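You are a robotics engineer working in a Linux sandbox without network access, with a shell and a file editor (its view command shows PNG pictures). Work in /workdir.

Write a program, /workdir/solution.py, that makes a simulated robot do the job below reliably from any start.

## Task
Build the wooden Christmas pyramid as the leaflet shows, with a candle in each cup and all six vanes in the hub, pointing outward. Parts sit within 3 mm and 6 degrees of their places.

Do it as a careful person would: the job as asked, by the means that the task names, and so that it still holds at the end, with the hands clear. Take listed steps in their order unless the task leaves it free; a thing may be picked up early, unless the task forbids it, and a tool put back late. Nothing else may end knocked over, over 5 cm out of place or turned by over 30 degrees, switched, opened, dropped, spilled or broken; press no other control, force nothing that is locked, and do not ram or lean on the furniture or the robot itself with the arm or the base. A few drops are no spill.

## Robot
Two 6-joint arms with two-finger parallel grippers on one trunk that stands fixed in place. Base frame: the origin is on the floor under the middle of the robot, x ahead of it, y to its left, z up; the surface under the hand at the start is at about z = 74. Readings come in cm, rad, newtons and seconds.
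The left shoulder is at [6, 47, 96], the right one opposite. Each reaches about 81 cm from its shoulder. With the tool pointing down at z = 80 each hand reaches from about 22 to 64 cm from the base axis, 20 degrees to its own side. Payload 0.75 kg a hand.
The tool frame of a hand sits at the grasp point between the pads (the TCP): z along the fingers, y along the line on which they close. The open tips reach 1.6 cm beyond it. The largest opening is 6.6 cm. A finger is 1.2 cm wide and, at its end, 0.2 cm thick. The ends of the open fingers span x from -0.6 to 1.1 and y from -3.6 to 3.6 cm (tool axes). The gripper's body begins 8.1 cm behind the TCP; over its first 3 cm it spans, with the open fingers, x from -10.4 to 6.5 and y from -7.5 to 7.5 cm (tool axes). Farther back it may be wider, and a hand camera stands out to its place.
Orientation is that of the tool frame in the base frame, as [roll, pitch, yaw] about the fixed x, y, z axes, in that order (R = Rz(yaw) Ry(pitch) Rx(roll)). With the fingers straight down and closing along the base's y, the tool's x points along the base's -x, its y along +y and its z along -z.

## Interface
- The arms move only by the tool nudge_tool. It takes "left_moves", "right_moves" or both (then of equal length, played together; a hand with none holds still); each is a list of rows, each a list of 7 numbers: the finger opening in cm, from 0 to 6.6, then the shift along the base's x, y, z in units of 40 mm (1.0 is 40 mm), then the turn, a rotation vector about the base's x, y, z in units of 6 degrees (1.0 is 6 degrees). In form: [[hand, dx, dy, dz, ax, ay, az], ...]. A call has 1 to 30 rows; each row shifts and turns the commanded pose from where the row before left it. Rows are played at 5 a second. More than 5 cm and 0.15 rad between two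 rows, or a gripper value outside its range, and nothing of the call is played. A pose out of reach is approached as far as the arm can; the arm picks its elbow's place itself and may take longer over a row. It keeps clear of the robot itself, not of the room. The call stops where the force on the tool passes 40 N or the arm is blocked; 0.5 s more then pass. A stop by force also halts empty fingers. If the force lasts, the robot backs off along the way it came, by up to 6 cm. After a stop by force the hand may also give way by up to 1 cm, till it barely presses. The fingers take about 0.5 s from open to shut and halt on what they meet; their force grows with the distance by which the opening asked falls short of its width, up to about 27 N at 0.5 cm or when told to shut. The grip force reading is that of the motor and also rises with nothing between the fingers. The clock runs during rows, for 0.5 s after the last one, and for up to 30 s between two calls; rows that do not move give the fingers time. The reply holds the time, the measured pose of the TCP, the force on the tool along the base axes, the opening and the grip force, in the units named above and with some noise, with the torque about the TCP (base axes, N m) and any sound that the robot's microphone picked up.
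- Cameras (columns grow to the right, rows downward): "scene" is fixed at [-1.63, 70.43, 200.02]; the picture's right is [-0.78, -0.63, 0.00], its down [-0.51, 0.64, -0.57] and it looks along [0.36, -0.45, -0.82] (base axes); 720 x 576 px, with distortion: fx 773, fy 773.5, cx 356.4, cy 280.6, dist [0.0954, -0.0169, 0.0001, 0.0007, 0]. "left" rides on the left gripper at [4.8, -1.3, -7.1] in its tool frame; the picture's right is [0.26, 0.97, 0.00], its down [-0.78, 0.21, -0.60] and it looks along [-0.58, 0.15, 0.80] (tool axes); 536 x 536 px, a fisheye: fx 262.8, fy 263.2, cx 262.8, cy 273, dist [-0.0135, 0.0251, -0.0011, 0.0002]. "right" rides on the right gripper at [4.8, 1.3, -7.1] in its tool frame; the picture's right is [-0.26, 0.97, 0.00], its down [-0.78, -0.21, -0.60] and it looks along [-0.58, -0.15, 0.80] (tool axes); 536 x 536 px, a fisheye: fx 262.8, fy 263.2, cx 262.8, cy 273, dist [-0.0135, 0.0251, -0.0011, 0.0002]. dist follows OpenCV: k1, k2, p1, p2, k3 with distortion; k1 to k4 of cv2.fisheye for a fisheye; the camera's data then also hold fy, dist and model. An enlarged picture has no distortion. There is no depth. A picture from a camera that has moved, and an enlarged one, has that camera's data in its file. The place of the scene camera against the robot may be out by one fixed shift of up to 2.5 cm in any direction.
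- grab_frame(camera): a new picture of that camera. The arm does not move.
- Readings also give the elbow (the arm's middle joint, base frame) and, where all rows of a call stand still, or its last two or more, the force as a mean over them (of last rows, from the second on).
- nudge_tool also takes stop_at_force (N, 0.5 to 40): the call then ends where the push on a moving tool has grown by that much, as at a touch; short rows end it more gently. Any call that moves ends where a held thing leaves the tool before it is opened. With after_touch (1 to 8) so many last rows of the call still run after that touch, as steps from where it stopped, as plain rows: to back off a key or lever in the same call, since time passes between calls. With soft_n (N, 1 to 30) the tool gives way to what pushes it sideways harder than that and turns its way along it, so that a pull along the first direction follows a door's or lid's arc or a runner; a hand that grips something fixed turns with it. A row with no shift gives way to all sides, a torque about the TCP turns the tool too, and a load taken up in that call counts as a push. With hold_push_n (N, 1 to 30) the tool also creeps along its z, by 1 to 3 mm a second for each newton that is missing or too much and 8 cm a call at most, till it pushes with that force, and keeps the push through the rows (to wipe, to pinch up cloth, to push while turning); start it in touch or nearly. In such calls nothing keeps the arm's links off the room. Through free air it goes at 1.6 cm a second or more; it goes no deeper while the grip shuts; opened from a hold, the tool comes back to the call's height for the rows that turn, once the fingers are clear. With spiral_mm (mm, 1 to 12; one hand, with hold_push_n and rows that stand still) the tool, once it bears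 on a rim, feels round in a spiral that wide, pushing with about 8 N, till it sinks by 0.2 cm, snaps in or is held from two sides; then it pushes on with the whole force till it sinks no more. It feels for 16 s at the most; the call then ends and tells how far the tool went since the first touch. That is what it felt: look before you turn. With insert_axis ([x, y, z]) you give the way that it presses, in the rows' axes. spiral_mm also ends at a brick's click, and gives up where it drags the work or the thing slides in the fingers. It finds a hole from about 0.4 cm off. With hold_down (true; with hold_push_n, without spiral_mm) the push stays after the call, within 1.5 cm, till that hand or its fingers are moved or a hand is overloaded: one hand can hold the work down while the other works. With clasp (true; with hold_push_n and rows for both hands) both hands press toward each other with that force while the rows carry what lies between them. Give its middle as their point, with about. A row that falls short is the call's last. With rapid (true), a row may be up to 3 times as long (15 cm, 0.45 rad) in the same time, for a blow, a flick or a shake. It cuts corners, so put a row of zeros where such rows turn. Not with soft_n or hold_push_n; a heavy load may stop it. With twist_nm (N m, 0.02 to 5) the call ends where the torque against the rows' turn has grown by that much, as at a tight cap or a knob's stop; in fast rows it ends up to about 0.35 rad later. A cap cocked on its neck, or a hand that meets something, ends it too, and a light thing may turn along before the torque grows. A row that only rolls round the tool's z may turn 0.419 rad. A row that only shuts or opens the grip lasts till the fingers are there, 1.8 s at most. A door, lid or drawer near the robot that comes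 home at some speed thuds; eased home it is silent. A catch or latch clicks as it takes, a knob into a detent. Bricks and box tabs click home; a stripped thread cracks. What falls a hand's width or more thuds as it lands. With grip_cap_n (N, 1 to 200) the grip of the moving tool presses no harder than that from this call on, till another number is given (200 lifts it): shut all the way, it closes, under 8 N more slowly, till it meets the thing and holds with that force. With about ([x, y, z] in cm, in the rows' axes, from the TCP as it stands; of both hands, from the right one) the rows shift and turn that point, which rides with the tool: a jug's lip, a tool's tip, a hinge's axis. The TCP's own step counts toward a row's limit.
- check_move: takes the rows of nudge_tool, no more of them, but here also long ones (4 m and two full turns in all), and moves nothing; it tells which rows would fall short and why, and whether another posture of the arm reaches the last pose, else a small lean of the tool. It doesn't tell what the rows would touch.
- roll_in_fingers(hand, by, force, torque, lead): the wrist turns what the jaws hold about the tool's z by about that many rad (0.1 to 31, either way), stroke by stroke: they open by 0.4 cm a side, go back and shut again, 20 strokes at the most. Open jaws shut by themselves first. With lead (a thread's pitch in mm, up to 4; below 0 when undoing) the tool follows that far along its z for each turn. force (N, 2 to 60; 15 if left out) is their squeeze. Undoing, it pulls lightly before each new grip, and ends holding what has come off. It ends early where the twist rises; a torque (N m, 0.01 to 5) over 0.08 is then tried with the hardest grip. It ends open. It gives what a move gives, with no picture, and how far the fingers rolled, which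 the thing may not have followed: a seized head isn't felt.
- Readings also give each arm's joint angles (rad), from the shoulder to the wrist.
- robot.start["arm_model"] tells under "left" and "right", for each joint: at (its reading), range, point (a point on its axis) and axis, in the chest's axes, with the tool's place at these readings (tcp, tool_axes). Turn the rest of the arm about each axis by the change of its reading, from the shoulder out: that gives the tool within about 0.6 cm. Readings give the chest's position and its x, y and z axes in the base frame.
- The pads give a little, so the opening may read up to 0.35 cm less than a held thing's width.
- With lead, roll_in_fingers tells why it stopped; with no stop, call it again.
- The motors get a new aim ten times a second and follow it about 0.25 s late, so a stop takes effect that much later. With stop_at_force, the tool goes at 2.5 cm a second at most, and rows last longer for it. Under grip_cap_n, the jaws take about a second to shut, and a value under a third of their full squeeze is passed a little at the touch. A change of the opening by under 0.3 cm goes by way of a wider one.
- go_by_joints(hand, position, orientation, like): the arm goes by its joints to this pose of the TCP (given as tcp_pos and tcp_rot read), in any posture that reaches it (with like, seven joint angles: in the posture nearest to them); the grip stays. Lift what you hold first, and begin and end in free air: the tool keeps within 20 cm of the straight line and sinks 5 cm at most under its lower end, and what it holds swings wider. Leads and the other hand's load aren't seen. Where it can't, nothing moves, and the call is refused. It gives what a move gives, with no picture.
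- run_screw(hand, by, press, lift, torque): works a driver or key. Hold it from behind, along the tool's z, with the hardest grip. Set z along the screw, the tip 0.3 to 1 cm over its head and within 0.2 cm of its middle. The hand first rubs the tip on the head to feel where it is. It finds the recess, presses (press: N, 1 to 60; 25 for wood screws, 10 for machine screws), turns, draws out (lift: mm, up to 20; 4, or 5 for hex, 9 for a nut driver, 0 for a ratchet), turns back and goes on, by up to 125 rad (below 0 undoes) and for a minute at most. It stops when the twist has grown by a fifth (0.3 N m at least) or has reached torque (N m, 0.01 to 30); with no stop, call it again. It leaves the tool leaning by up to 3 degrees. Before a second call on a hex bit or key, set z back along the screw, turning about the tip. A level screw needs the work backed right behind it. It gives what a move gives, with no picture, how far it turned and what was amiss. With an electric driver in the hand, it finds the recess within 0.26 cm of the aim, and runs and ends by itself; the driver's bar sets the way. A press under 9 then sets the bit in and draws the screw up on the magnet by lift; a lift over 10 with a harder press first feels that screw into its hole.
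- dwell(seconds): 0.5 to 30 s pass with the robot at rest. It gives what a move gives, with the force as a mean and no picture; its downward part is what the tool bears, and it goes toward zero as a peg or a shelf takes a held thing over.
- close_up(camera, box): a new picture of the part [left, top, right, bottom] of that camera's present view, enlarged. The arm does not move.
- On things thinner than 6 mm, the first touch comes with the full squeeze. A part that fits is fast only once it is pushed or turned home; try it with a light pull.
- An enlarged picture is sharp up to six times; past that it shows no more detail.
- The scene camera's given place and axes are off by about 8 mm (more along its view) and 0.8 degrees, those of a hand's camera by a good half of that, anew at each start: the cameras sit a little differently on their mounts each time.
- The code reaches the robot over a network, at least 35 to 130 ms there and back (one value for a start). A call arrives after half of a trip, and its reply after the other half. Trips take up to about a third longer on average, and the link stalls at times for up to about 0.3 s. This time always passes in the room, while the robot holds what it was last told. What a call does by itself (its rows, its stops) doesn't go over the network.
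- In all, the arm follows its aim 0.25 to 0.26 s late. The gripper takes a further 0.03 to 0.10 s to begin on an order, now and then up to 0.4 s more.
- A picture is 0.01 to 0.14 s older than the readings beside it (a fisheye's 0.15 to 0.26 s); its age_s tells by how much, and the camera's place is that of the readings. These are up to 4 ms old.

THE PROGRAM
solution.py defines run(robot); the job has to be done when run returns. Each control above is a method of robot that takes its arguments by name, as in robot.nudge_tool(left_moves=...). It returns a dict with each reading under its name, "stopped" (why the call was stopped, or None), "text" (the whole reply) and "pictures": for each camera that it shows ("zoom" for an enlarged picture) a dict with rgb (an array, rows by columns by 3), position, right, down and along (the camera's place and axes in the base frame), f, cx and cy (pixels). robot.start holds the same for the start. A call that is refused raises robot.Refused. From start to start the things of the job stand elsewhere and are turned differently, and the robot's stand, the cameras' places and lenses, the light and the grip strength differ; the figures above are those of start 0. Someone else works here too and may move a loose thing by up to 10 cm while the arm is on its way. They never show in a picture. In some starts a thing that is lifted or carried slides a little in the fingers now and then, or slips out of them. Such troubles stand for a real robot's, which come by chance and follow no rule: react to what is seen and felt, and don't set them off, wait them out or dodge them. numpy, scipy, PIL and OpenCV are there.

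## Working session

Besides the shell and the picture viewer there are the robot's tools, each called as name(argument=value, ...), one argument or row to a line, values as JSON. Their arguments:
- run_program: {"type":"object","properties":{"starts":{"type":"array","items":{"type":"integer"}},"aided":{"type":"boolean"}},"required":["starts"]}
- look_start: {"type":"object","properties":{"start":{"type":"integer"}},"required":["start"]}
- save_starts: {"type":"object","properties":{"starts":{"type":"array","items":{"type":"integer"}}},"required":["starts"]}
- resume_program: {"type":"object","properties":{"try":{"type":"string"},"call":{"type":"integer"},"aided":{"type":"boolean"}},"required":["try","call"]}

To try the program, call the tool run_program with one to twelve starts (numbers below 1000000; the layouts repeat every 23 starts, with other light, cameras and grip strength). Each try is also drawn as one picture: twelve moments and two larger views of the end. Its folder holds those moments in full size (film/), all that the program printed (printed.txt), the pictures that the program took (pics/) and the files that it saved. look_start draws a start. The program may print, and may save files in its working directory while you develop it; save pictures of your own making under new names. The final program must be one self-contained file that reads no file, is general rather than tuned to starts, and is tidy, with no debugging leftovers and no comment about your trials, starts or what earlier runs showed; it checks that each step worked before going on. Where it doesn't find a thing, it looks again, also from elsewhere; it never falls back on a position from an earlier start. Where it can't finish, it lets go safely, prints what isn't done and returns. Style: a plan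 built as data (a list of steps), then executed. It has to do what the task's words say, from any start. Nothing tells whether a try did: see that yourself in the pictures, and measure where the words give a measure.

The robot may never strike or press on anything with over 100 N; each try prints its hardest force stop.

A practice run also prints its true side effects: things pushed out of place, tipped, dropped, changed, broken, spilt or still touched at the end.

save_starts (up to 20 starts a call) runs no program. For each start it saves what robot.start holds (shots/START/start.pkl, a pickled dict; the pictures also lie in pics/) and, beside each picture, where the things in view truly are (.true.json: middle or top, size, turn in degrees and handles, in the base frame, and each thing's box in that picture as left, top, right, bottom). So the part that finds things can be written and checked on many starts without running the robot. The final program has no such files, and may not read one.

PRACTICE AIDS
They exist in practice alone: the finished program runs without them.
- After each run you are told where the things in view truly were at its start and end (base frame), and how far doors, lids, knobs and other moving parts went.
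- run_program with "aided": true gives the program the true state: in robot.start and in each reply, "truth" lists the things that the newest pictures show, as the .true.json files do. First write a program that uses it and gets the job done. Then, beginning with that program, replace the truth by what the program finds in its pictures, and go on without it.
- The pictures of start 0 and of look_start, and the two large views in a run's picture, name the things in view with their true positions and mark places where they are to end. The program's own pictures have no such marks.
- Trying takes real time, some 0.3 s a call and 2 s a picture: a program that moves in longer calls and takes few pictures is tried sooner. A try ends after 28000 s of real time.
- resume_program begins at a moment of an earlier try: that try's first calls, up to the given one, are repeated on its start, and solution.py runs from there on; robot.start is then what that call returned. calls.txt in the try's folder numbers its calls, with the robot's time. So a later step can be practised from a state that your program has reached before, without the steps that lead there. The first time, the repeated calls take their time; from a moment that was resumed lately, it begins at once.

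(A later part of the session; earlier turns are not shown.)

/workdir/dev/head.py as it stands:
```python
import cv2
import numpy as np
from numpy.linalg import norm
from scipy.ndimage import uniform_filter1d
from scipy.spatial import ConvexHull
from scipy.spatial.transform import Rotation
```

```bash
cd /workdir; cat src/20_shape.py src/30_parts.py
```

```text
# ---------------------------------------------------------------- shapes

PALE, DARK, RED, GREEN, BRASS, BLACK, PAPER, HOLE = range(8)


class Shape:
    """A rigid body as edges to look for, surface points and convex solids."""

    def __init__(self):
        self.edges, self.limbs, self.skin, self.hulls = [], [], [], []

    def edge(self, points, along, first, second, colour, bevel=0.0):
        """Edge points between two faces, given by their normals."""
        ones = np.ones((len(points), 1))
        self.edges.append(np.hstack([points, ones * along, ones * first, ones * second, ones * colour, ones * bevel]))

    def line(self, a, b, first, second, colour, bevel=0.0):
        length = norm(b - a)
        points = a + shares(length, 0.2 + length / 25, 2)[:, None] * (b - a)
        self.edge(points, unit(b - a), first, second, colour, bevel)

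    def cover(self, points, normals, colour):
        ones = np.ones((len(points), 1))
        self.skin.append(np.hstack([points, ones * normals, ones * colour]))

    def turned(self, profile, colour, at=(0, 0, 0)):
        """A lathe part; the profile lists (radius, height) from the foot up."""
        path = np.array([(0, profile[0][1]), *profile, (0, profile[-1][1])], float)
        steps = np.diff(path, axis=0)
        normals = unit(steps[:, ::-1] * [1, -1])
        run = []
        for i, (r, z) in enumerate(profile):
            a, b = normals[i], normals[i + 1]
            bend = np.arctan2(a[0] * b[1] - a[1] * b[0], a @ b)
            if abs(bend) > 0.6:
                out = ring(int(16 + 7 * r))
                self.edge(at + r * out + z * Z, np.cross(Z, out), a[0] * out + a[1] * Z, b[0] * out + b[1] * Z, colour)
            run.append(at + r * ring(24 if r > 3 else 10) + z * Z)
            if bend < -0.01 or i == len(profile) - 1:
                if np.ptp(np.vstack(run)[:, 2]) > 0.05:
                    self.hulls.append(np.vstack(run))
                run = run[-1:]
        for start, step, n in zip(path, steps, normals):
            if abs(n[0]) > 0.5 and norm(step) > 0.25:
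                for r, z in start + shares(norm(step), 0.25 + norm(step) / 25)[:, None] * step:
                    self.limbs.append([[*(at + z * Z), r, *n, colour]])
            for r, z in start + shares(norm(step), 0.7 + norm(step) / 15)[:, None] * step:
                out = ring(int(5 + 4 * r), z)
                self.cover(at + r * out + z * Z, n[0] * out + n[1] * Z, colour)
        return self

    def prism(self, outline, low, high, colour, T=np.eye(4), bevel=0.0):
        """A convex outline, listed anticlockwise, drawn up from low to high."""
        flat = np.array(outline, float)
        foot, top = (place(T, np.c_[flat, np.full(len(flat), z)]) for z in (low, high))
        up = T[:3, 2]
        sides = unit(np.cross(np.roll(foot, -1, 0) - foot, up))
        for i, side in enumerate(sides):
            j = (i + 1) % len(flat)
            self.line(foot[i], foot[j], side, -up, colour, bevel)
            self.line(top[i], top[j], side, up, colour, bevel)
            self.line(foot[i], top[i], sides[i - 1], side, colour, bevel)
            for s in shares(high - low, 0.7):
                spread = shares(norm(foot[j] - foot[i]), 0.9)[:, None] * (foot[j] - foot[i])
                self.cover(foot[i] + spread + s * (high - low) * up, side, colour)
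        size = np.ptp(flat, axis=0)
        grid = np.meshgrid(*(flat[:, k].min() + size[k] * shares(size[k], 0.45 + size[k] / 30) for k in (0, 1)))
        face = place(T, np.c_[grid[0].ravel(), grid[1].ravel(), np.full(grid[0].size, low)])
        face = face[(face @ sides.T < (foot * sides).sum(1)).all(1)]
        self.cover(face, -up, colour)
        self.cover(face + (high - low) * up, up, colour)
        self.hulls.append(np.vstack([foot, top]))
        return self

    def box(self, low, high, colour, bevel=0.0):
        outline = [(low[0], low[1]), (high[0], low[1]), (high[0], high[1]), (low[0], high[1])]
        return self.prism(outline, low[2], high[2], colour, bevel=bevel)

    def bore(self, at, radius, facing=Z):
        out = ring(16)
        self.edge(at + radius * out, np.cross(Z, out), facing, -out, HOLE)
        return self

    def slot(self, T, length, width):
        corners = place(T, np.array([(-1, -1, 0), (1, -1, 0), (1, 1, 0), (-1, 1, 0)]) * [length / 2, width / 2, 0])
        for a, b in zip(corners, np.roll(corners, -1, 0)):
            self.line(a, b, Z, unit(np.cross(Z, b - a)), HOLE)
        return self

    def done(self):
        self.edges, self.skin = np.vstack(self.edges), np.vstack(self.skin)
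        self.limbs = np.vstack(self.limbs) if self.limbs else np.zeros((0, 7))
        self.solids = [np.unique(ConvexHull(h).equations.round(4) + 0.0, axis=0) for h in self.hulls]
        self.middles = np.array([(h.min(0) + h.max(0)) / 2 for h in self.hulls])
        self.radii = np.array([norm(h - m, axis=1).max() for h, m in zip(self.hulls, self.middles)])
        self.corners = np.vstack(self.hulls)
        self.low, self.high = self.corners.min(0), self.corners.max(0)
        self.middle = (self.low + self.high) / 2
        self.radius = norm(self.corners - self.middle, axis=1).max()
        cloud = np.vstack([self.corners, self.edges[:, :3], self.skin[:, :3]])
        self.cloud = cloud[np.unique(np.round(cloud / (0.3 + self.radius / 22)), axis=0, return_index=True)[1]]
        return self

    def hides(self, eye, points, margin):
        """Which points lie behind or inside the body, seen from the eye."""
        hidden = np.zeros(len(points), bool)
        rays = points - eye
        to = self.middles - eye
        near = (to * to).sum(1) - (unit(rays) @ to.T) ** 2 < (self.radii + max(margin, 0)) ** 2
        for k in np.flatnonzero(near.any(0)):
            pick = np.flatnonzero(near[:, k] & ~hidden)
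            planes = self.solids[k]
            rate = rays[pick] @ planes[:, :3].T + 1e-12
            cut = (margin - planes[:, :3] @ eye - planes[:, 3]) / rate
            enter = np.where(rate < 0, cut, 0).max(1, initial=0)
            hidden[pick] = enter < np.where(rate > 0, cut, 1).min(1, initial=1)
        return hidden

    def distance(self, points, limit):
        """A lower bound of the distance to the nearest of the points, up to the limit."""
        points = points[((points > self.low - limit) & (points < self.high + limit)).all(1)]
        if len(points):
            for planes in self.solids:
                limit = min(limit, (points @ planes[:, :3].T + planes[:, 3]).max(1).min())
        return limit

    def outline(self, eye):
        """Edge points that face the eye: place, direction, outward side, colour, whether on the silhouette."""
        P, along, first, second = (self.edges[:, k:k + 3] for k in (0, 3, 6, 9))
        colour, bevel = self.edges[:, 12], self.edges[:, 13:]
        view = unit(eye - P)
        a, b = (first * view).sum(1), (second * view).sum(1)
        hole = colour == HOLE
        side = unit(np.cross(view, along))
        side *= np.sign((side * np.where(hole[:, None], second, first + second)).sum(1, keepdims=True) + 1e-9)
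        rim = (np.minimum(a, b) < 0) & ~hole
        keep = np.where(hole, a > 0.15, (np.maximum(a, b) > 0) & (rim | (np.minimum(a, b) > 0.2)))
        keep &= np.abs((along * view).sum(1)) < 0.97
        core = (first + second) / (1 + (first * second).sum(1, keepdims=True))
        P = P + bevel * (np.where(rim[:, None], side, unit(core)) - core)
        centre, r, nr, nz = self.limbs[:, :3], *self.limbs[:, 3:6].T
        to = eye - centre
        cosine = (nr * r - nz * to[:, 2]) / (nr * np.hypot(to[:, 0], to[:, 1]) + 1e-9)
        found = [(P[keep], along[keep], side[keep], colour[keep], rim[keep])]
        keep = np.abs(cosine) < 0.9
        for way in (-1, 1):
            a = np.arctan2(to[:, 1], to[:, 0]) + way * np.arccos(np.clip(cosine, -1, 1))
            out = np.c_[np.cos(a), np.sin(a), 0 * a]
            limb = (centre + r[:, None] * out, nr[:, None] * Z - nz[:, None] * out,
                    nr[:, None] * out + nz[:, None] * Z, self.limbs[:, 6], keep)
            found.append([v[keep] for v in limb])
        return [np.concatenate(v) for v in zip(*found)]


# ---------------------------------------------------------------- the kit and the robot's body

CUPS = 9.2 * ring(4, 0.5)
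CUP_FLOOR, CUP_RIM = 2.2, 3.7
POST_X, POST_SHOULDER, POST_TOP = 6.4, 16.5, 18.1
SPINDLE_LENGTH, CAROUSEL_TOP = 19.8, 2.4
HUB_TOP, HUB_BORE, TAB = 2.2, 1.6, 1.9
SLOTS = [pose(turn(Z * k * 60 * DEG)) @ pose(p=[3.4, 0, HUB_TOP]) for k in range(6)]
RACK_SLOTS = [pose(turn(Z * 90 * DEG), [x, 0, 2.6]) for x in np.arange(-12.5, 13, 5)]
CANDLE_HOLES = [pose(p=[x, 0, 0.5]) for x in (-6, -2, 2, 6)]
BLADE = pose(turn(X * 32 * DEG), [0, 0, 0.9])
PINCH = np.array([0.33, 0, 1.3])
WIDE = 6.6


def make_shapes():
    base = Shape().turned([(10.97, 0), (10.97, 1.35), (10.49, 2.2)], DARK)
    for at in CUPS:
        base.turned([(1.43, 2.24), (1.43, 2.32), (1.04, 2.32), (1.04, CUP_RIM)], BRASS, at).bore(at + CUP_RIM * Z, 0.72)
    for x in (-POST_X, POST_X):
        base.turned([(0.89, 2.2), (0.89, 4), (0.65, 4.7), (0.85, 7), (0.65, 14), (0.89, 15), (0.89, POST_SHOULDER),
                     (0.39, POST_SHOULDER), (0.39, 17.96), (0.26, POST_TOP)], PALE, x * X)
    base.turned([(1.075, 2.2), (1.075, CUP_RIM)], BRASS).bore(CUP_RIM * Z, 0.515)
    candle = Shape().turned([(0.59, 0), (0.69, 0.12), (0.69, 6.4), (0.2, 7.2)], RED)
    spindle = Shape().turned([(0.36, 0), (0.49, 0.14), (0.49, 1.6), (4.79, 1.6), (4.79, CAROUSEL_TOP),
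                              (0.49, CAROUSEL_TOP), (0.49, 19.66), (0.36, SPINDLE_LENGTH)], PALE)
    fir = Shape().turned([(2.6, 0), (2.6, 0.88), (1.98, 2), (2.2, 2), (2.2, 2.88), (1.62, 4), (1.8, 4), (1.8, 4.88),
                          (1.18, 6), (1.3, 6), (1.3, 6.88), (0.7, 8)], GREEN).bore(8 * Z, 0.56).bore(0 * Z, 0.6, -Z)
    bar = Shape().box([-8, -1.3, 0], [8, 1.3, 1.2], RED)
    for x, radius in ((-POST_X, 0.45), (0, 0.57), (POST_X, 0.45)):
        bar.bore(x * X + 1.2 * Z, radius)
    hub = Shape().turned([(4.6, 0), (4.6, 2.11), (4.5, HUB_TOP), (1.09, HUB_TOP), (1.09, 4.58), (0.4, 5.2)], DARK)
    for slot in SLOTS:
        hub.slot(slot, 1.46, 0.47)
    vane = Shape().box([-0.9, -0.585, 0], [1.5, 0.585, 1.6], PALE, 0.06)
    vane.box([-0.7, -0.18, -TAB], [0.7, 0.18, 0], PALE, 0.05)
    half = [(1.49, 0.55), (7.39, 2.1), (8.91, 1.43), (9.2, 1.0)]
    vane.prism([(x, -y) for x, y in half] + half[::-1], -0.13, 0.13, PALE, BLADE, 0.04)
    rack = Shape().box([-14.5, -2, 0], [14.5, 2, 0.5], PALE, 0.05).box([-14.5, -1.75, 0.5], [14.5, 1.75, 2.6], PALE, 0.05)
    for slot in RACK_SLOTS:
        rack.slot(slot, 1.55, 0.5)
    holder = Shape().box([-8.5, -2.2, 0], [8.5, 2.2, 2], PALE)
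    for hole in CANDLE_HOLES:
        holder.bore(hole[:3, 3] + 1.5 * Z, 0.82)
    stand = Shape().box([-3.5, -3.5, 0], [3.5, 3.5, 2], PALE).bore(2 * Z, 0.62)
    shapes = dict(base=base, candle=candle, spindle=spindle, fir=fir, crossbar=bar, hub=hub, vane=vane,
                  rack=rack, holder=holder, stand=stand)
    return {kind: shape.done() for kind, shape in shapes.items()}


SHAPES = make_shapes()
```

```bash
cd /workdir; cat src/35_kin.py src/40_view.py dev/kin0.py dev/geofit.py
```

```text
# ---------------------------------------------------------------- arm kinematics

SIDE = {"left": -1, "right": 1}
OTHER = {"left": "right", "right": "left"}
UPPER, FORE, HAND, BEND = 30.585, 30.0, 19.97, 0.196
LOW = np.array([-1.4, -1.6, 0.5, -2.8, 0.22, -2.88])
HIGH = np.array([1.5, 1.17, 2.9, 2.8, 2.08, 2.88])
PARK = np.array([0.0, -0.9, 2.35, 0.0, 1.1, 0.0])


def about_z(a):
    c, s = np.cos(a), np.sin(a)
    return np.array([[c, -s, 0], [s, c, 0], [0, 0, 1]])


def about_y(a):
    c, s = np.cos(a), np.sin(a)
    return np.array([[c, 0, s], [0, 1, 0], [-s, 0, c]])


def shoulder(hand):
    return np.array([6.0, -47.0 * SIDE[hand], 96.0])


def chain(hand, q):
    """The tool's pose, and a point and the axis of each joint."""
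    s, root = SIDE[hand], shoulder(hand)
    waist = about_z(s * q[0])
    elbow = root + UPPER * waist @ about_y(q[1] + BEND)[:, 2]
    fore = waist @ about_y(q[1] + q[2]) @ about_z(s * q[3])
    wrist = elbow + FORE * fore[:, 2]
    R = fore @ about_y(q[4]) @ about_z(s * q[5])
    axes = np.array([s * Z, waist[:, 1], waist[:, 1], s * fore[:, 2], fore[:, 1], s * R[:, 2]])
    return pose(R, wrist + HAND * R[:, 2]), np.array([root, root, elbow, wrist, wrist, wrist]), axes


def forward(hand, q):
    return chain(hand, q)[0]


def jacobian(hand, q):
    T, points, axes = chain(hand, q)
    return np.vstack([np.cross(axes, T[:3, 3] - points).T, axes.T])


def joints_for(hand, T):
    """Elbow-up joint angles for one tool pose or a stack of them."""
    s = SIDE[hand]
    x, y, z = np.moveaxis(T[..., :3, 3] - HAND * T[..., :3, 2] - shoulder(hand), -1, 0)
    waist, r = np.arctan2(y, x), np.hypot(x, y)
    fold = np.arccos(np.clip((r * r + z * z - UPPER ** 2 - FORE ** 2) / (2 * UPPER * FORE), -1, 1))
    lean = np.arctan2(r, z) - np.arctan2(FORE * np.sin(fold), UPPER + FORE * np.cos(fold))
    pitch = lean + fold
    across = np.stack([-np.sin(waist), np.cos(waist), 0 * waist], -1)
    along = np.stack([np.cos(waist) * np.sin(pitch), np.sin(waist) * np.sin(pitch), np.cos(pitch)], -1)
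    M = np.stack([np.cross(across, along), across, along], -2) @ T[..., :3, :3]
    return np.stack([s * waist, lean - BEND, fold + BEND, s * np.arctan2(M[..., 1, 2], M[..., 0, 2]),
                     np.arccos(np.clip(M[..., 2, 2], -1, 1)), s * np.arctan2(M[..., 2, 1], -M[..., 2, 0])], -1)


def slack(q):
    """How far a posture stays from the joints' ends and from singular postures."""
    return np.minimum(q - LOW, HIGH - q).min(-1)


def gravity(hand, q):
    """The torque of the arm's weight on each joint, in N m."""
    T, points, axes = chain(hand, q)
    centres = np.array([(points[1] + 2 * points[2]) / 3, (points[2] + points[3]) / 2, points[3] + 8 * T[:3, 2]])
    carried = np.array([[0, 0, 0], [1, 1, 1], [0, 1, 1], [0, 0, 1], [0, 0, 1], [0, 0, 1]]) * [0.08, 0.08, 0.08]
    levers = ((centres[None] - points[:, None]) * carried[..., None]).sum(1)
    return (np.cross(levers, -Z) * axes).sum(1)


# ---------------------------------------------------------------- pictures

def likeness(rgb):
    """How well colours match each material, along a new last axis."""
    level = np.log(rgb + np.float32(8))
    rg, gb, light = level[..., 0] - level[..., 1], level[..., 1] - level[..., 2], rgb.max(-1)
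    wood = ramp(rg + gb, 0.12, 0.35) * ramp(rg, 0.02, 0.12) * ramp(rg - gb, 0.8, 0.55)
    return np.stack([
        wood * ramp(gb - rg, -0.2, -0.05),
        ramp(rg, 0.03, 0.15) * ramp(rg - gb, 0.85, 0.6) * ramp(gb - rg, 0.3, 0.1),
        ramp(rg - gb, 0.3, 0.55) * ramp(rg, 0.3, 0.5),
        ramp(gb - rg, 0.2, 0.4) * ramp(rg, -0.02, -0.12),
        ramp(gb - rg, 0.1, 0.3) * ramp(gb, 0.35, 0.6) * ramp(rg, -0.15, -0.05),
        ramp(light, 100, 70) * ramp(np.abs(rg) + np.abs(gb), 0.5, 0.3),
        ramp(light, 100, 140) * ramp(rg + gb, -0.1, 0) * ramp(rg + gb, 0.6, 0.45),
        np.ones_like(rg)], -1)


class View:
    """One picture with its lens; the node carries the place of its camera."""

    def __init__(self, picture, node):
        self.node = node
        self.rgb = cv2.GaussianBlur(np.asarray(picture["rgb"], np.float32), (0, 0), 0.7)
        self.size = np.array(self.rgb.shape[1::-1])
        self.focal = np.array([picture["f"], picture.get("fy", picture["f"])])
        self.centre = np.array([picture["cx"], picture["cy"]])
        self.fisheye = picture.get("model") == "fisheye"
        self.dist = picture.get("dist")

    def project(self, points):
        """Pixels of points in the camera's axes."""
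        flat, depth, k = points[..., :2], points[..., 2:], self.dist
        if self.fisheye:
            r = norm(flat, axis=-1, keepdims=True) + 1e-9
            a = np.arctan2(r, depth)
            flat = flat / r * a * np.polyval([*k[3::-1], 1], np.minimum(a * a, 2.5))
        else:
            flat = flat / np.maximum(depth, 0.01)
            if k is not None:
                r2 = np.minimum((flat * flat).sum(-1, keepdims=True), 1.5)
                skew = np.array([k[3], k[2]])
                flat = flat * (1 + k[0] * r2 + k[1] * r2 * r2 + 2 * (flat @ skew)[..., None]) + r2 * skew
        return flat * self.focal + self.centre

    def holds(self, pixels, border=3):
        inside = ((pixels > border) & (pixels < self.size - 1 - border)).all(-1)
        if self.fisheye:
            inside &= norm((pixels - self.centre) / self.focal, axis=-1) < 1.03
        return inside

    def sample(self, pixels):
        flat = pixels.reshape(len(pixels), -1, 2).astype(np.float32)
        found = cv2.remap(self.rgb, flat, None, cv2.INTER_LINEAR, borderMode=cv2.BORDER_REPLICATE)
        return found.reshape(*pixels.shape[:-1], 3)

    def frames(self, points, along, side):
        """Pixel, outward normal in the picture and pixels per cm for edge points in the camera's axes."""
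        pixels = self.project(points)
        normals = unit(self.project(points + 1e-3 * along) - pixels)[:, ::-1] * [1, -1]
        scale = ((self.project(points + 1e-3 * side) - pixels) * normals).sum(1) * 1e3
        return pixels, normals * np.sign(scale)[:, None], np.abs(scale)

    def edges_near(self, pixels, normals, colour, rim, reach):
        """The likeliest edges on each normal: their offsets in pixels and their weights."""
        steps = np.arange(-reach - 5, reach + 6)
        lines = pixels[:, None] + steps[:, None] * normals[:, None]
        beside = (normals[:, ::-1] * [1, -1])[:, None, None] * np.array([-2.5, -0.8, 0.8, 2.5])[:, None]
        strips = self.sample(lines[:, :, None] + beside)
        profile = strips.mean(2)
        level = uniform_filter1d(profile, 13, axis=1, mode="nearest")[:, 1:-1] + 14

        def contrast(change):
            grey = change.mean(-1, keepdims=True)
            return np.sqrt(grey[..., 0] ** 2 + 3 * ((change - grey) ** 2).sum(-1))

        change = profile[:, 2:] - profile[:, :-2]
        level = level[:, 4:-4]
        before, power, after = (contrast(change[:, 4 + k:change.shape[1] - 4 + k] / level) for k in (-1, 0, 1))
        askew = contrast((strips[:, 5:-5, 3] - strips[:, 5:-5, 0]) / level) / 2.5
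        match = likeness(profile)[np.arange(len(pixels)), :, colour]
        inner, outer = match[:, 2:-8], match[:, 8:-2]
        match = np.where(rim[:, None], inner * (1 - 0.5 * outer), 0.6 * np.minimum(inner, outer))
        match = np.where(colour[:, None] == HOLE, change[:, 4:-4].sum(-1) < 0, match)
        weight = (0.06 + match) * power ** 2 / (power ** 2 + 0.008) * ramp(askew / (power + 1e-6), 0.7, 0.3)
        weight *= (power > before) & (power >= after) & (power > 0.03)
        offset = steps[5:-5] + np.clip((after - before) / (2 * (2 * power - before - after) + 1e-6), -0.5, 0.5)
        best = np.argsort(-weight, axis=1)[:, :4]
        return np.take_along_axis(offset, best, 1), np.take_along_axis(weight, best, 1)


import numpy as np, time, pickle, os
from scipy.spatial.transform import Rotation as Rot
SG={'left':-1,'right':1}
def rv(v): return Rot.from_rotvec(v).as_matrix()
def lg(R): return Rot.from_matrix(R).as_rotvec()
def Rz(a): return rv([0,0,a])
def Ry(a): return rv([0,a,0])
def Rx(a): return rv([a,0,0])
def TT(R,p):
    T=np.eye(4);T[:3,:3]=R;T[:3,3]=p;return T
L1,L2,L3,BEND=30.585,30.0,19.97,0.196
def fk(h,q):
    s=SG[h];A=Rz(s*q[0]);p=np.array([6,-47*s,96.])
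    p=p+A@Ry(q[1]+BEND)@[0,0,L1];B=A@Ry(q[1]+q[2]);p=p+B@[0,0,L2]
    R=B@Rz(s*q[3])@Ry(q[4])@Rz(s*q[5]);return TT(R,p+R[:,2]*L3)
def ik(h,T):
    s=SG[h];w=T[:3,3]-L3*T[:3,2]-[6,-47*s,96.];a=np.arctan2(w[1],w[0]);r=np.hypot(*w[:2]);d=np.linalg.norm(w)
    c=(d*d-L1*L1-L2*L2)/(2*L1*L2)
    if c>0.98: return None
    e=np.arccos(c);u=np.arctan2(r,w[2])-np.arctan2(L2*np.sin(e),L1+L2*c)
    M=(Rz(a)@Ry(u+e)).T@T[:3,:3]
    q=np.array([s*a,u-BEND,e+BEND,s*np.arctan2(M[1,2],M[0,2]),np.arccos(M[2,2]),s*np.arctan2(M[2,1],-M[2,0])])
    if q[1]>1.2 or abs(q[3])>2.95 or abs(q[5])>2.95 or q[4]>2.15 or q[4]<0.15: return None
    return q
def pose(r,h): return TT(Rot.from_euler('xyz',r[h+'_tcp_rot']).as_matrix(),r[h+'_tcp_pos'])
def joints(r,h): return np.delete(r[h+'_joint angles'],2)
class Arm:
    def __init__(s,robot,h):
        s.r=robot;s.h=h;s.last=robot.start;s.cmd=pose(s.last,h);s.g=6.6
    def rows(s,Ts,g=None,**kw):
        if g is not None: s.g=g
        rows=[]
        for T in Ts:
            rows.append([s.g,*((T[:3,3]-s.cmd[:3,3])/4),*(lg(T[:3,:3]@s.cmd[:3,:3].T)/np.radians(6))]);s.cmd=T.copy()
        rows=[[float(x) for x in r] for r in rows]
        for i in range(0,len(rows),30):
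            s.last=s.r.nudge_tool(**{s.h+'_moves':rows[i:i+30]},**kw)
            if s.last['stopped']: print('STOP',s.last['text'])
        return s.last
    def line(s,T,step=2.5,n=None,**kw):
        d=T[:3,3]-s.cmd[:3,3];w=lg(T[:3,:3]@s.cmd[:3,:3].T)
        n=n or int(max(np.linalg.norm(d)/step,np.linalg.norm(w)/0.13))+1
        return s.rows([TT(rv(w*k/n)@s.cmd[:3,:3],s.cmd[:3,3]+d*k/n) for k in range(1,n+1)],**kw)
    def jmove(s,T,**kw):
        q0=ik(s.h,s.cmd);q1=ik(s.h,T);n=1
        while True:
            Ts=[fk(s.h,q0+(q1-q0)*k/n) for k in range(n+1)]
            if all(np.linalg.norm(a[:3,3]-b[:3,3])<4 and np.linalg.norm(lg(a[:3,:3]@b[:3,:3].T))<0.14 for a,b in zip(Ts,Ts[1:])): break
            n+=1
        return s.rows(Ts[1:],**kw)
    @property
    def T(s): return pose(s.last,s.h)
def camT(h):
    s=SG[h];r=np.array([-0.26*s,0.97,0]);a=np.array([-0.58,-0.15*s,0.8]);a/=np.linalg.norm(a);r-=a*(a@r);r/=np.linalg.norm(r)
    return TT(np.c_[r,np.cross(a,r),a],[4.8,1.3*s,-7.1])
def proj(p,X):
    c=(np.atleast_2d(X)-p['position'])@np.c_[p['right'],p['down'],p['along']]
    if p.get('model')=='fisheye':
        r=np.hypot(c[:,0],c[:,1]);t=np.arctan2(r,c[:,2]);k=p['dist'];u=c[:,:2]*(t*(1+k[0]*t**2+k[1]*t**4+k[2]*t**6+k[3]*t**8)/r)[:,None]
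    else:
        u=c[:,:2]/c[:,2:]
        if 'dist' in p: r2=(u*u).sum(1,keepdims=True);u=u*(1+p['dist'][0]*r2+p['dist'][1]*r2*r2)
    return u*[p['f'],p.get('fy',p['f'])]+[p['cx'],p['cy']]
np.set_printoptions(precision=3,suppress=True,linewidth=200)
def goto(a,T,it=2):
    q=ik(a.h,T)
    if q is None: print('unreach',T);return
    a.jmove(T);fix(a,T,it)
def fix(a,T,it=2):
    for k in range(it):
        C=a.cmd.copy();C[:3,3]+=T[:3,3]-a.T[:3,3];C[:3,:3]=T[:3,:3]@a.T[:3,:3].T@C[:3,:3];a.line(C,n=2)
def shift(a,d,**kw):
    C=a.cmd.copy();C[:3,3]+=d;return a.line(C,**kw)
def lookT(h,c,t,up=0.35):
    c=np.array(c,float);z=t-c;z/=np.linalg.norm(z);x=np.array([0,0,-1.])-z*-z[2];x/=np.linalg.norm(x)
    R=np.c_[x,np.cross(z,x),z]@Ry(0.63-up)
    return TT(R,c-R@camT(h)[:3,3])
def zoom(robot,cam,X,rad,p=None):
    p=p or robot.grab_frame(camera=cam)['pictures'][cam]
    u=proj(p,np.array(X))[0];w=rad/np.linalg.norm(X-p['position'])*p['f']
    try: robot.close_up(camera=cam,box=[int(u[0]-w),int(u[1]-w),int(u[0]+w),int(u[1]+w)])
    except robot.Refused as e: print('ref',e)
    return p
import sys,json,glob,os
for f in ['dev/head.py','src/10_geometry.py','src/20_shape.py','src/40_view.py']: exec(open('/workdir/'+f).read())
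np.set_printoptions(precision=3,suppress=True,linewidth=200)
def load(p):
    d=json.load(open(p[:-4]+'.json'));d['rgb']=cv2.imread(p)[...,::-1]
    v=View(d,None);u,_,w=np.linalg.svd(np.c_[d['right'],d['down'],d['along']]);v.T=pose(u@w,d['position']);v.name=p;return v
class P(dict):
    __getattr__=dict.__getitem__
def base(p):
    s=Shape().turned([(11,0),(11,p.h1),(p.r2,p.h2)],DARK)
    for a in (1,-1):
        for b in (1,-1):
            at=np.array([a*p.cx,b*p.cy,0]);s.turned([(p.rd,p.hd-.06),(p.rd,p.hd),(p.rc,p.hd),(p.rc,p.hc)],BRASS,at).bore(at+p.hc*Z,p.ri)
        s.turned([(p.p1,p.h2),(p.p1,p.z1),(p.p2,p.z2),(p.p3,p.z3),(p.p4,p.z4),(p.p1,p.z5),(p.p1,p.z6),(p.pg,p.z6),(p.pg,p.z7-.14),(p.pg-.14,p.z7)],PALE,np.array([a*p.px,0,0]))
    return s.turned([(p.rb,p.h2),(p.rb,p.hb)],BRASS).bore(p.hb*Z,p.rbi)
def hub(p):
    s=Shape().turned([(4.6,0),(4.6,p.h-p.c),(4.6-p.c,p.h),(p.rk,p.h),(p.rk,p.hk),(p.rt,p.ht)],DARK).bore(0*Z,p.rb,-Z)
    for k in range(6): s.slot(pose(turn(Z*k*60*DEG))@pose(None,[p.sr,0,p.h]),p.sl,p.sw)
    return s
def vane(p):
    s=Shape().box([p.x0,-p.w,0],[p.x1,p.w,p.h],PALE,0.06).box([-p.tl,-p.tw,-p.td],[p.tl,p.tw,0],PALE,0.05)
    o=[(p.x1-.01,p.b0),(p.xa,p.b1),(p.xb,p.b2),(p.x0+p.L,p.b3)]
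    o=[(x,-y) for x,y in o]+o[::-1]
    return s.prism(o,-p.t,p.t,PALE,pose(turn(X*p.tw_),[0,p.by,p.bz]),0.04)
def bar(p):
    s=Shape().box([-8,-p.w,0],[8,p.w,p.h],RED)
    for x,r in ((-p.px,p.r1),(p.px,p.r1),(0,p.r0)): s.bore(x*X+p.h*Z,r).bore(x*X,r,-Z)
    return s
def fir(p):
    return Shape().turned([(2.6,0),(p.r1,p.z1),(p.r2,p.z2),(p.r3,p.z2),(p.r4,p.z4),(p.r5,p.z5),(p.r6,p.z5),(p.r7,p.z7),(p.r8,p.z8),(p.r9,p.z8),(p.ra,p.za),(p.rb,8)],GREEN).bore(8*Z,p.ri).bore(0*Z,p.ri,-Z)
def spindle(p):
    return Shape().turned([(p.r-p.c,0),(p.r,p.c),(p.r,p.z0),(4.8,p.z0),(4.8,p.z1),(p.r,p.z1),(p.r,p.L-p.c),(p.r-p.c,p.L)],PALE)
def cblock(p):
    s=Shape().box([-8.5,-2.2,0],[8.5,2.2,2],PALE)
    for x in (-6,-2,2,6): s.turned([(p.r,0.5),(p.r,0.5+p.z1),(p.rt,.5+p.z2)],RED,x*X).bore(x*X+2*Z,p.ri)
    return s
def rack(p):
    s=Shape().box([-p.l,-p.w,0],[p.l,p.w,p.h],PALE,.05)
    for x in np.arange(-12.5,13,5): s.slot(pose(None,[x,0,p.h]),p.sw,p.sl)
    return s
M={'base':(base,P(h1=1.5,r2=10.6,h2=1.8,cx=6.6,cy=6.6,rd=1.47,hd=1.9,rc=1.06,hc=3.3,ri=.75,p1=.9,p2=.72,p3=.87,p4=.72,z1=3.7,z2=4.4,z3=7,z4=13.7,z5=14.8,z6=16.4,z7=18.1,pg=.4,px=6,rb=1.1,hb=3.3,rbi=.55)),
'hub':(hub,P(h=2.2,c=.1,rk=1.1,hk=4.4,rt=.4,ht=5.2,rb=.56,sr=3.4,sl=1.5,sw=.42)),
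'vane':(vane,P(x0=-.9,x1=1.5,w=.6,h=1.6,tl=.7,tw=.15,td=1.8,b0=.5,xa=7,b1=2.1,xb=8.7,b2=1.5,b3=.7,L=10.1,t=.15,tw_=0.6,by=0,bz=.9)),
'crossbar':(bar,P(w=1.3,h=1.2,px=6,r1=.47,r0=.6)),
'fir':(fir,P(r1=2.5,z1=.9,r2=1.95,z2=2.2,r3=2.15,r4=2.05,z4=3.1,r5=1.55,z5=4.3,r6=1.75,r7=1.65,z7=5.1,r8=1.2,z8=6.3,r9=1.3,ra=1.25,za=7,rb=.8,ri=.57)),
'spindle':(spindle,P(r=.5,c=.15,z0=1.7,z1=2.5,L=19.8)),
'candle block':(cblock,P(r=.7,z1=6,rt=.15,z2=6.7,ri=.8)),
'vane block':(rack,P(l=14,w=1.6,h=2.6,sw=.42,sl=1.5))}
def light(s):
    s.edges=np.vstack(s.edges);s.limbs=np.vstack(s.limbs) if s.limbs else np.zeros((0,7));return s
def meas(s,v,T,reach):
    C=inverse(v.T)@T;eye=inverse(C)[:3,3]
    Pt,al,sd,col,rim=s.outline(eye);R=C[:3,:3]
    px,n,sc=v.frames(place(C,Pt),al@R.T,sd@R.T)
    k=v.holds(px)&~s.hides(eye,Pt+0.03*sd+0.06*unit(eye-Pt),-0.015)
    o,w=v.edges_near(px[k],n[k],col[k].astype(int),rim[k],reach)
    return dict(k=k,P=Pt[k],sd=sd[k],sc=sc[k],px=px[k],n=n[k],o=o,w=w,eye=eye,col=col[k],al=al[k],rim=rim[k])
def em(J,o,w,H0,g0,sigs):
    x=np.zeros(J.shape[1])
    for sg in sigs:
        r=o-(J@x)[:,None];l=w*np.exp(-r*r/2/sg**2);l/=l.sum(1,keepdims=True)+0.1
        a=l.sum(1)/sg**2;H=H0+J.T@(J*a[:,None]);x=np.linalg.solve(H,g0+J.T@((l*o).sum(1)/sg**2))
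    return x,l.sum(1),H,(l*r).sum(1)/(l.sum(1)+1e-9)
def coarse(s,v,T):
    C=inverse(v.T)@T;eye=inverse(C)[:3,3]
    Pt,al,sd,col,rim=s.outline(eye);R=C[:3,:3]
    px,n,sc=v.frames(place(C,Pt),al@R.T,sd@R.T);k=rim&~s.hides(eye,Pt+0.03*sd+0.06*unit(eye-Pt),-0.015)
    L=cv2.GaussianBlur(likeness(v.rgb),(0,0),3);r=int(np.median(sc)*3.5)
    g=np.stack(np.meshgrid(np.arange(-r,r,4),np.arange(-r,r,4)),-1).reshape(-1,1,2)
    def at(p): p=np.clip(p,0,v.size-1).astype(int);return L[p[...,1],p[...,0],col[k].astype(int)]
    sco=(at(px[k]-5*n[k]+g)-at(px[k]+5*n[k]+g)).sum(1);b=g[sco.argmax(),0]
    d=place(C,s.middle)[2]
    return shifted(T,v.T[:3,:2]@(b/v.focal*d)),sco.max()/k.sum()
def pj(m): return m['sc'][:,None]*np.c_[m['sd'],np.cross(m['P'],m['sd'])]
def fitpose(s,v,T,reaches=(30,20,12,8),rs=.03):
    for r in reaches:
        m=meas(s,v,T,r);x,l,H,_=em(pj(m),m['o'],m['w'],np.diag([1,1,1]+[1/rs**2]*3)*1.,np.zeros(6),np.geomspace(r/2,r/6,8));T=T@twist(x)
    return T,l.mean()
def draw(s,v,T):
    m=meas(s,v,T,4);im=np.ascontiguousarray(v.rgb[...,::-1].astype(np.uint8))
    for p,o,w in zip(m['px'],m['o'],m['w']): cv2.circle(im,tuple((p*8).round().astype(int)),10,(0,255,0) if ((abs(o)<1.5)*w).max()>.15 else (255,0,255),-1,cv2.LINE_AA,3)
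    return im
def fitshape(name,obs,fixed=()):
    f,p=M[name];keys=[k for k in p if k not in fixed];p0=P(p)
    for it,r in enumerate([14,14,10,10,8,6,6,5,5]):
        s=f(p).done();D=[]
        for k in keys:
            q=P(p);q[k]+=1e-6;D.append(light(f(q)))
        Js=[];O=[];W=[];n=len(keys)+6*len(obs)
        for i,(v,T) in enumerate(obs):
            m=meas(s,v,T,r);J=np.zeros((len(m['P']),n));J[:,len(keys)+6*i:][:,:6]=pj(m)
            for j,d in enumerate(D):
                Q=d.outline(m['eye'])[0]
                if len(Q)==len(m['k']): J[:,j]=np.clip(((Q[m['k']]-m['P'])*m['sd']).sum(1)*1e6,-10,10)*m['sc']
            Js.append(J);O.append(m['o']);W.append(m['w'])
        H0=np.diag([30.]*len(keys)+[1,1,1,3000,3000,3000]*len(obs))
        x,l,H,res=em(np.vstack(Js),np.vstack(O),np.vstack(W),H0,np.zeros(n),np.geomspace(r/2.5,r/5,6))
        for j,k in enumerate(keys): p[k]+=x[j]+1e-4*np.random.randn()
        obs=[(v,T@twist(x[len(keys)+6*i:][:6])) for i,(v,T) in enumerate(obs)]
    print(name,len(obs),'inl %.2f rms %.2f'%(l.mean(),np.sqrt((l*res**2).sum()/l.sum())),' '.join(f'{k}={p[k]:.3f}' for k in keys))
    return obs,f(p).done()
def sceneobs(name):
    f,p=M[name]
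    for k in p: p[k]+=1e-4*np.random.randn()
    s=f(p).done();obs=[]
    for d in sorted(glob.glob('/workdir/runs/008_start*')):
        zs=sorted(glob.glob(d+'/pics/*zoom.png'));i=0
        for t in json.load(open(d+'/truth.json')):
            if 'small' in t['name']: continue
            n=3 if 'base' in t['name'] else 1
            if t['name'].endswith(name):
                if name=='vane block': print(t)
                for z in zs[i:i+n]:
                    v=load(z);c=[]
                    if name=='vane' and t['tilt'] not in (2,76): continue
                    for ax in ([X] if t['tilt']<3 else ring(12) if name!='vane' else [X,-X]):
                      for yw in ([0,30] if name=='hub' else [0]):
                        R=turn(Z*(t['yaw']+yw)*DEG)@turn(ax*t['tilt']*DEG);T=pose(R,t['centre']-R@s.middle)
                        c.append(coarse(s,v,T))
                    T,sc=max(c,key=lambda a:a[1]);T,l=fitpose(s,v,T)
                    if l>0.35: obs.append((v,T))
            i+=n
    return obs
if __name__=='__main__':
    ims=[]
    for name in sys.argv[1:]:
        obs,s=fitshape(name,sceneobs(name),['L'] if name=='vane' else [])
        for v,T in [obs[i] for i in np.linspace(0,len(obs)-1,max(1,8//len(sys.argv[1:]))+1).astype(int)[:-1]+len(obs)//4*(len(sys.argv)>4)]: ims.append(cv2.resize(draw(s,v,T),(500,402),interpolation=cv2.INTER_AREA))
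    ims+=[0*ims[0]]*(-len(ims)%4)
    cv2.imwrite('/workdir/m.png',np.vstack([np.hstack(ims[i:i+4]) for i in range(0,len(ims),4)]))
```

View /workdir/start0/pics/000_scene.png

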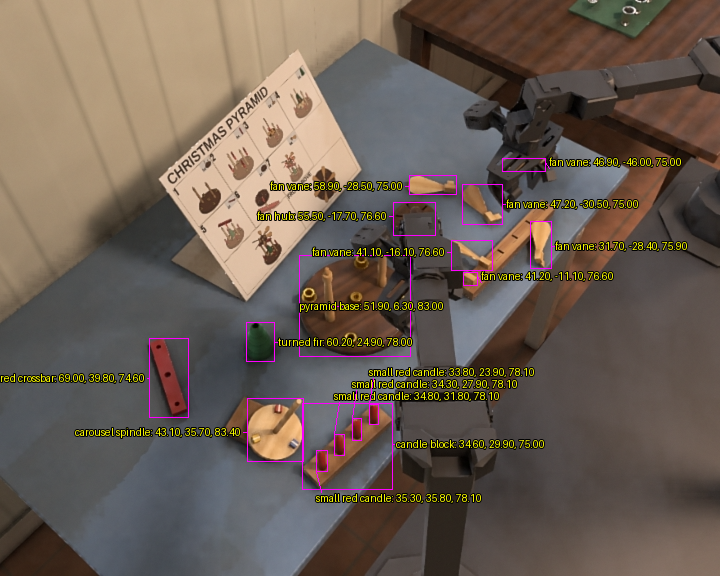

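```bash
cd /workdir; cat lay.py mont.py; python3 lay.py 0 1 2 3; ls runs/008_start5/pics | grep png | tail -30; cat shots/0/pics/*scene.true.json | head -c 1500; cat dev/fingerfit.py dev/ident.py
```

```text
import json,sys,glob
for s in map(int,sys.argv[1:]):
    seen={}
    for c in ['scene','left','right']:
        for t in json.load(open(f'shots/{s}/pics/000_{c}.true.json'))['things']:
            seen[(t['name'],tuple(t['centre']))]=t
    print('---',s)
    out=[]
    for k in sorted(seen):
        t=seen[k]
        if t['name']=='small red candle' and t['tilt']<3: continue
        out.append(f"{t['name'].split()[-1]} {t['centre']} y{t['yaw']:.0f} t{t['tilt']}")
    print('; '.join(out))
import sys
from PIL import Image
out=sys.argv[1]; cols=int(sys.argv[2]); sz=int(sys.argv[3]); fs=sys.argv[4:]
ims=[Image.open(f).convert('RGB') for f in fs]
print([i.size for i in ims])
ims=[i.resize((int(i.width*sz/max(i.size)),int(i.height*sz/max(i.size))),Image.LANCZOS) for i in ims]
h=max(i.height for i in ims)
rows=(len(ims)+cols-1)//cols
M=Image.new('RGB',(cols*sz,rows*h))
for k,i in enumerate(ims): M.paste(i,((k%cols)*sz,(k//cols)*h))
M.save(out)
--- 0
block [34.6, 29.9, 75.0] y-97 t0; spindle [43.1, 35.7, 83.4] y-73 t20; hub [55.5, -17.7, 76.6] y-89 t0; vane [31.7, -28.4, 75.9] y-62 t30; vane [41.1, -16.1, 76.6] y-2 t2; vane [41.2, -11.1, 76.6] y-2 t2; vane [46.9, -46.0, 75.0] y50 t76; vane [47.2, -30.5, 75.0] y-23 t76; vane [58.9, -28.5, 75.0] y35 t76; base [51.9, 6.3, 83.0] y-102 t0; crossbar [69.0, 39.8, 74.6] y152 t0; fir [60.2, 24.9, 78.0] y-69 t0
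--- 1
block [34.5, 35.9, 75.0] y-74 t0; spindle [50.3, 43.9, 84.4] y-89 t0; hub [64.5, -9.1, 76.6] y-3 t0; vane [32.7, -32.8, 75.0] y-101 t76; vane [34.2, 18.9, 75.0] y-110 t76; vane [35.8, -6.6, 76.0] y-96 t32; vane [43.2, -34.5, 75.3] y85 t148; vane [46.8, -11.7, 75.0] y90 t76; vane [57.1, -21.1, 75.0] y-178 t76; base [52.9, 11.3, 83.0] y-167 t0; crossbar [67.5, 45.6, 74.6] y-149 t0; fir [63.3, 30.7, 78.0] y-76 t0
--- 2
spindle [55.9, 59.5, 83.4] y-160 t20; hub [68.2, -13.3, 76.6] y-43 t0; vane [36.6, -15.3, 75.0] y-100 t76; vane [38.6, 13.2, 75.0] y95 t76; vane [45.8, -23.8, 76.6] y0 t2; vane [52.0, -1.0, 75.0] y-51 t76; vane [52.5, -33.1, 75.0] y-124 t76; vane [54.3, -14.0, 75.0] y-97 t76; base [57.2, 16.5, 83.0] y-87 t0; crossbar [75.9, 36.8, 74.6] y-91 t0; fir [60.1, 36.7, 78.0] y-21 t0; block [41.6, -11.3, 75.3] y-90 t0
--- 3
block [38.7, 38.3, 75.0] y-95 t0; spindle [49.9, 52.9, 83.9] y-22 t0; hub [58.3, -21.9, 76.6] y-70 t0; vane [44.4, -10.6, 76.6] y0 t2; vane [44.5, -5.6, 76.6] y0 t2; vane [47.0, -43.7, 75.0] y-124 t76; vane [48.2, -25.4, 75.0] y-83 t76; vane [56.2, -13.3, 75.0] y174 t76; vane [60.7, -35.7, 75.0] y-52 t76; base [59.5, 11.7, 83.0] y-103 t0; crossbar [57.0, 30.5, 74.6] y-18 t0; fir [41.2, 9.0, 78.0] y-88 t0
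072_left.png
073_zoom.png
074_zoom.png
079_left.png
080_zoom.png
081_zoom.png
086_left.png
087_zoom.png
098_zoom.png
102_zoom.png
111_left.png
112_zoom.png
118_left.png
119_zoom.png
138_zoom.png
142_zoom.png
151_left.png
152_zoom.png
157_left.png
158_zoom.png
164_left.png
165_zoom.png
173_left.png
174_zoom.png
178_left.png
179_zoom.png
184_left.png
185_zoom.png
189_left.png
190_zoom.png
{"time_s": 0.0, "things": [{"name": "pyramid base", "centre": [51.9, 6.3, 83.0], "size": [22.0, 22.0, 18.1], "yaw": -102.0, "tilt": 0, "foot_top_z": [74.0, 92.1], "box": [299, 255, 410, 356]}, {"name": "small red candle", "centre": [35.3, 35.8, 78.1], "size": [1.4, 1.4, 7.2], "yaw": -97.0, "tilt": 0, "foot_top_z": [74.5, 81.7], "box": [316, 450, 327, 471]}, {"name": "small red candle", "centre": [34.8, 31.8, 78.1], "size": [1.4, 1.4, 7.2], "yaw": -97.0, "tilt": 0, "foot_top_z": [74.5, 81.7], "box": [334, 434, 344, 455]}, {"name": "small red candle", "centre": [34.3, 27.9, 78.1], "size": [1.4, 1.4, 7.2], "yaw": -97.0, "tilt": 0, "foot_top_z": [74.5, 81.7], "box": [352, 418, 361, 440]}, {"name": "small red candle", "centre": [33.8, 23.9, 78.1], "size": [1.4, 1.4, 7.2], "yaw": -97.0, "tilt": 0, "foot_top_z": [74.5, 81.7], "box": [369, 404, 378, 424]}, {"name": "carousel spindle", "centre": [43.1, 35.7, 83.4], "size": [9.6, 9.6, 19.8], "yaw": -73.0, "tilt": 20, "foot_top_z": [72.4, 94.5], "box": [247, 398, 303, 461]}, {"name": "turned fir", "centre": [60.2, 24.9, 78.0], "size": [5.2, 5.2, 8.0], "yaw": -69.0, "tilt": 0, "foot_top_z": [74.0, 82.0], "box": [246, 322, 274, 361]}, {"name": "red crossbar", "centre": [69.0, 39.8, 74.6], "size": [16.0, 2.6, 1.2], "yaw": 152.0, "tilt": 0, "foot_top_z": [74.0, 75.2], "box": [149, 338, 188, 417]}, {"name": "fan hub", "centre": [55.5, -17.7, 76.6], "size":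 [9.2, 9.2, 5.2], "yaw": -89.0, "tilt": 0, "foot_top_z": [74.0, 79.2], "box": [393, 202exec(open('/workdir/dev/geofit.py').read().split("if __name__")[0])
import pickle
def mount(h):
    s=1 if h=='right' else -1
    return pose(turn(Z*s*14.8*DEG)@turn(-Y*36.6*DEG)@turn(Z*90*DEG),[4.82,1.29*s,-7.11])
def hand(p,w):
    s=Shape()
    for sg in (1,-1):
        def pt(x,z,o=0): return np.array([x,sg*(w/2+p.y0+p.k*(1.5-z)+o*(p.t0+p.k2*(1.5-z))),z])
        inn=unit([0,-sg,-p.k]);out=unit([0,sg,p.k+p.k2])
        o=[(p.xd,-4.3),(p.xa,p.za),(p.xb,p.zb),(p.xc,-5.)]
        ns=[unit([b[1]-a[1],0,a[0]-b[0]]) for a,b in zip(o,o[1:])]
        for a,b,n in zip(o,o[1:],ns):
            s.line(pt(*a),pt(*b),inn,n,BLACK);s.line(pt(*a,1),pt(*b,1),out,n,BLACK)
        s.line(pt(p.xw,p.zw),pt(p.x1,-5),inn,X,HOLE);s.line(pt(p.xw,p.zw),pt(p.x2,-2.5),inn,-X,HOLE)
        s.hulls.append(np.array([pt(*a,k) for a in o for k in (0,1)]));s.cover(s.hulls[-1],inn,BLACK)
    return s
p=P(y0=0,k=.07,t0=.1,k2=.25,xd=2.3,xa=.7,za=1.3,xb=-.25,zb=1.3,xc=-1.5,xw=.3,zw=-.9,x1=-.7,x2=.7)
obs=[];cams={}
for h in ['left','right']:
    for s in range(26):
        v=View(pickle.load(open(f'/workdir/shots/{s}/start.pkl','rb'))['pictures'][h],None);obs.append((v,6.6,(h,s)));cams[h,s]=mount(h)
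for f,w,h in [('007_start5/pics/016_left',.86,'left'),('007_start5/pics/065_left',3.47,'left'),('007_start5/pics/107_left',1.25,'left'),('007_start5/pics/140_right',.01,'right'),('008_start5/pics/102_zoom',2.07,'right'),('008_start5/pics/142_zoom',1.08,'right'),('008_start5/pics/098_zoom',6.6,'right'),('008_start5/pics/073_zoom',6.6,'left')]*2:
    obs.append((load(f'/workdir/runs/{f}.png'),w,(h,5)))
keys=list(p);ck=list(cams);n=len(keys)+6*len(ck);S=np.diag(1/np.array([.25]*3+[.005]*3)**2)
for r in [40,40,30,30,20,20,14,10,8,6,5,4,4]:
    Js=[];O=[];W=[];cache={}
    for k in keys: p[k]+=1e-5*np.random.randn()
    for v,w,c in obs:
        if w not in cache: cache[w]=hand(p,w).done(),[light(hand(P({**p,k:p[k]+1e-6}),w)) for k in keys]
        s,D=cache[w];v.T=cams[c];m=meas(s,v,np.eye(4),r);J=np.zeros((len(m['P']),n),np.float32)
        sd=m['sd']@v.T[:3,:3];J[:,len(keys)+6*ck.index(c):][:,:6]=-m['sc'][:,None]*np.c_[sd,np.cross(unplace(v.T,m['P']),sd)]
        for j,d in enumerate(D):
            Q=d.outline(m['eye'])[0]
            if len(Q)==len(m['k']): J[:,j]=np.clip(((Q[m['k']]-m['P'])*m['sd']).sum(1)*1e6,-10,10)*m['sc']
        Js.append(J);O.append(m['o']);W.append(m['w'])
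    H0=np.zeros((n,n));g=np.zeros(n);H0[:len(keys),:len(keys)]=np.eye(len(keys))*30;E=[]
    for i,c in enumerate(ck):
        sl=slice(len(keys)+6*i,len(keys)+6*i+6);H0[sl,sl]=S;e=np.r_[gap(np.eye(4),inverse(mount(c[0]))@cams[c])];g[sl]=-S@e;E.append(e)
    x,l,H,res=em(np.vstack(Js),np.vstack(O),np.vstack(W),H0,g,np.geomspace(r/2.5,r/5,4))
    for j,k in enumerate(keys): p[k]+=x[j]
    for i,c in enumerate(ck): cams[c]=cams[c]@twist(x[len(keys)+6*i:][:6])
print('inl %.2f rms %.2f'%(l.mean(),np.sqrt((l*res**2).sum()/l.sum())),' '.join(f'{k}={p[k]:.3f}' for k in keys));print(np.mean(E,0),np.std(E,0),np.abs(E).max(0))
ims=[]
for v,w,c in obs[-8:]: v.T=cams[c];v.rgb=255*(v.rgb/255)**.6;ims.append(cv2.resize(draw(hand(p,w).done(),v,np.eye(4)),(450,450)))
cv2.imwrite('/workdir/m.png',np.vstack([np.hstack(ims[:4]),np.hstack(ims[4:])]))
exec(open('/workdir/dev/geofit.py').read().split("if __name__")[0]);exec(open('/workdir/src/30_parts.py').read())
import pickle
KIND={'pyramid base':'base','small red candle':'candle','carousel spindle':'spindle','turned fir':'fir','red crossbar':'crossbar','fan hub':'hub','fan vane':'vane','candle block':'holder','vane block':'rack','spindle block':'stand'}
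def truepose(t):
    k=KIND[t['name']];R=turn(Z*t['yaw']*DEG)@turn(-X*t['tilt']*DEG*(t['tilt']>3));return k,pose(R,t['centre']-R@SHAPES[k].middle)
if __name__=='__main__':
  out={}
  for st in (19,22):
    tr,log=pickle.load(open(f'/workdir/runs/009_start{st}/log.pkl','rb'))
    objs=[truepose(t) for t in tr if t['tilt'] in (0,2,76)];res=[];moved=False;ims=[]
    for n,(tag,h,cmd,T,p,F) in enumerate(log):
        v=View(p,None);u,_,w=np.linalg.svd(np.c_[p['right'],p['down'],p['along']]);T0=pose(u@w,p['position']);best=[]
        for mv in ([False,True] if st==19 and not moved else [moved]):
            ob=[(k,shifted(O,[-7,-3.3,0])@pose(turn(Z*DEG)) if k=='base' and mv else O) for k,O in objs];v.T=T0
            for r in (30,20,10,6,4,3):
                J=[];O=[];W=[]
                for k,To in ob:
                    try: m=meas(SHAPES[k],v,To,r)
                    except Exception: continue
                    C=inverse(v.T)@To;sd=m['sd']@C[:3,:3].T;J.append(-m['sc'][:,None]*np.c_[sd,np.cross(place(C,m['P']),sd)]);O.append(m['o']);W.append(m['w'])
                x,l,H,rs=em(np.vstack(J),np.vstack(O),np.vstack(W),np.diag([30 if r>15 else 1]*3+[100]*3),np.zeros(6),np.geomspace(r/2.5,r/5,8));v.T=v.T@twist(x)
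            best.append((l.mean(),mv,v.T))
        q,mv,v.T=max(best,key=lambda a:a[0])
        if mv and not moved: print('moved at',n,log[n-1][3][:3,3],T[:3,3],T[:3,2]);moved=True
        Tt=v.T@inverse(T0)@T;res.append((tag,h,cmd,T,Tt,q,F));d,w=gap(T,Tt)
        if st==22 and (tag=='near' or n%3==0): print(tag,h,'%.2f'%q,T[:3,3].round(),T[:3,2].round(1),'d',d.round(2),'w',(w/DEG).round(1),'tool w',(w@T[:3,:3]/DEG).round(1))
    out[st]=res
  pickle.dump(out,open('/workdir/dev/ident.pkl','wb'))
```

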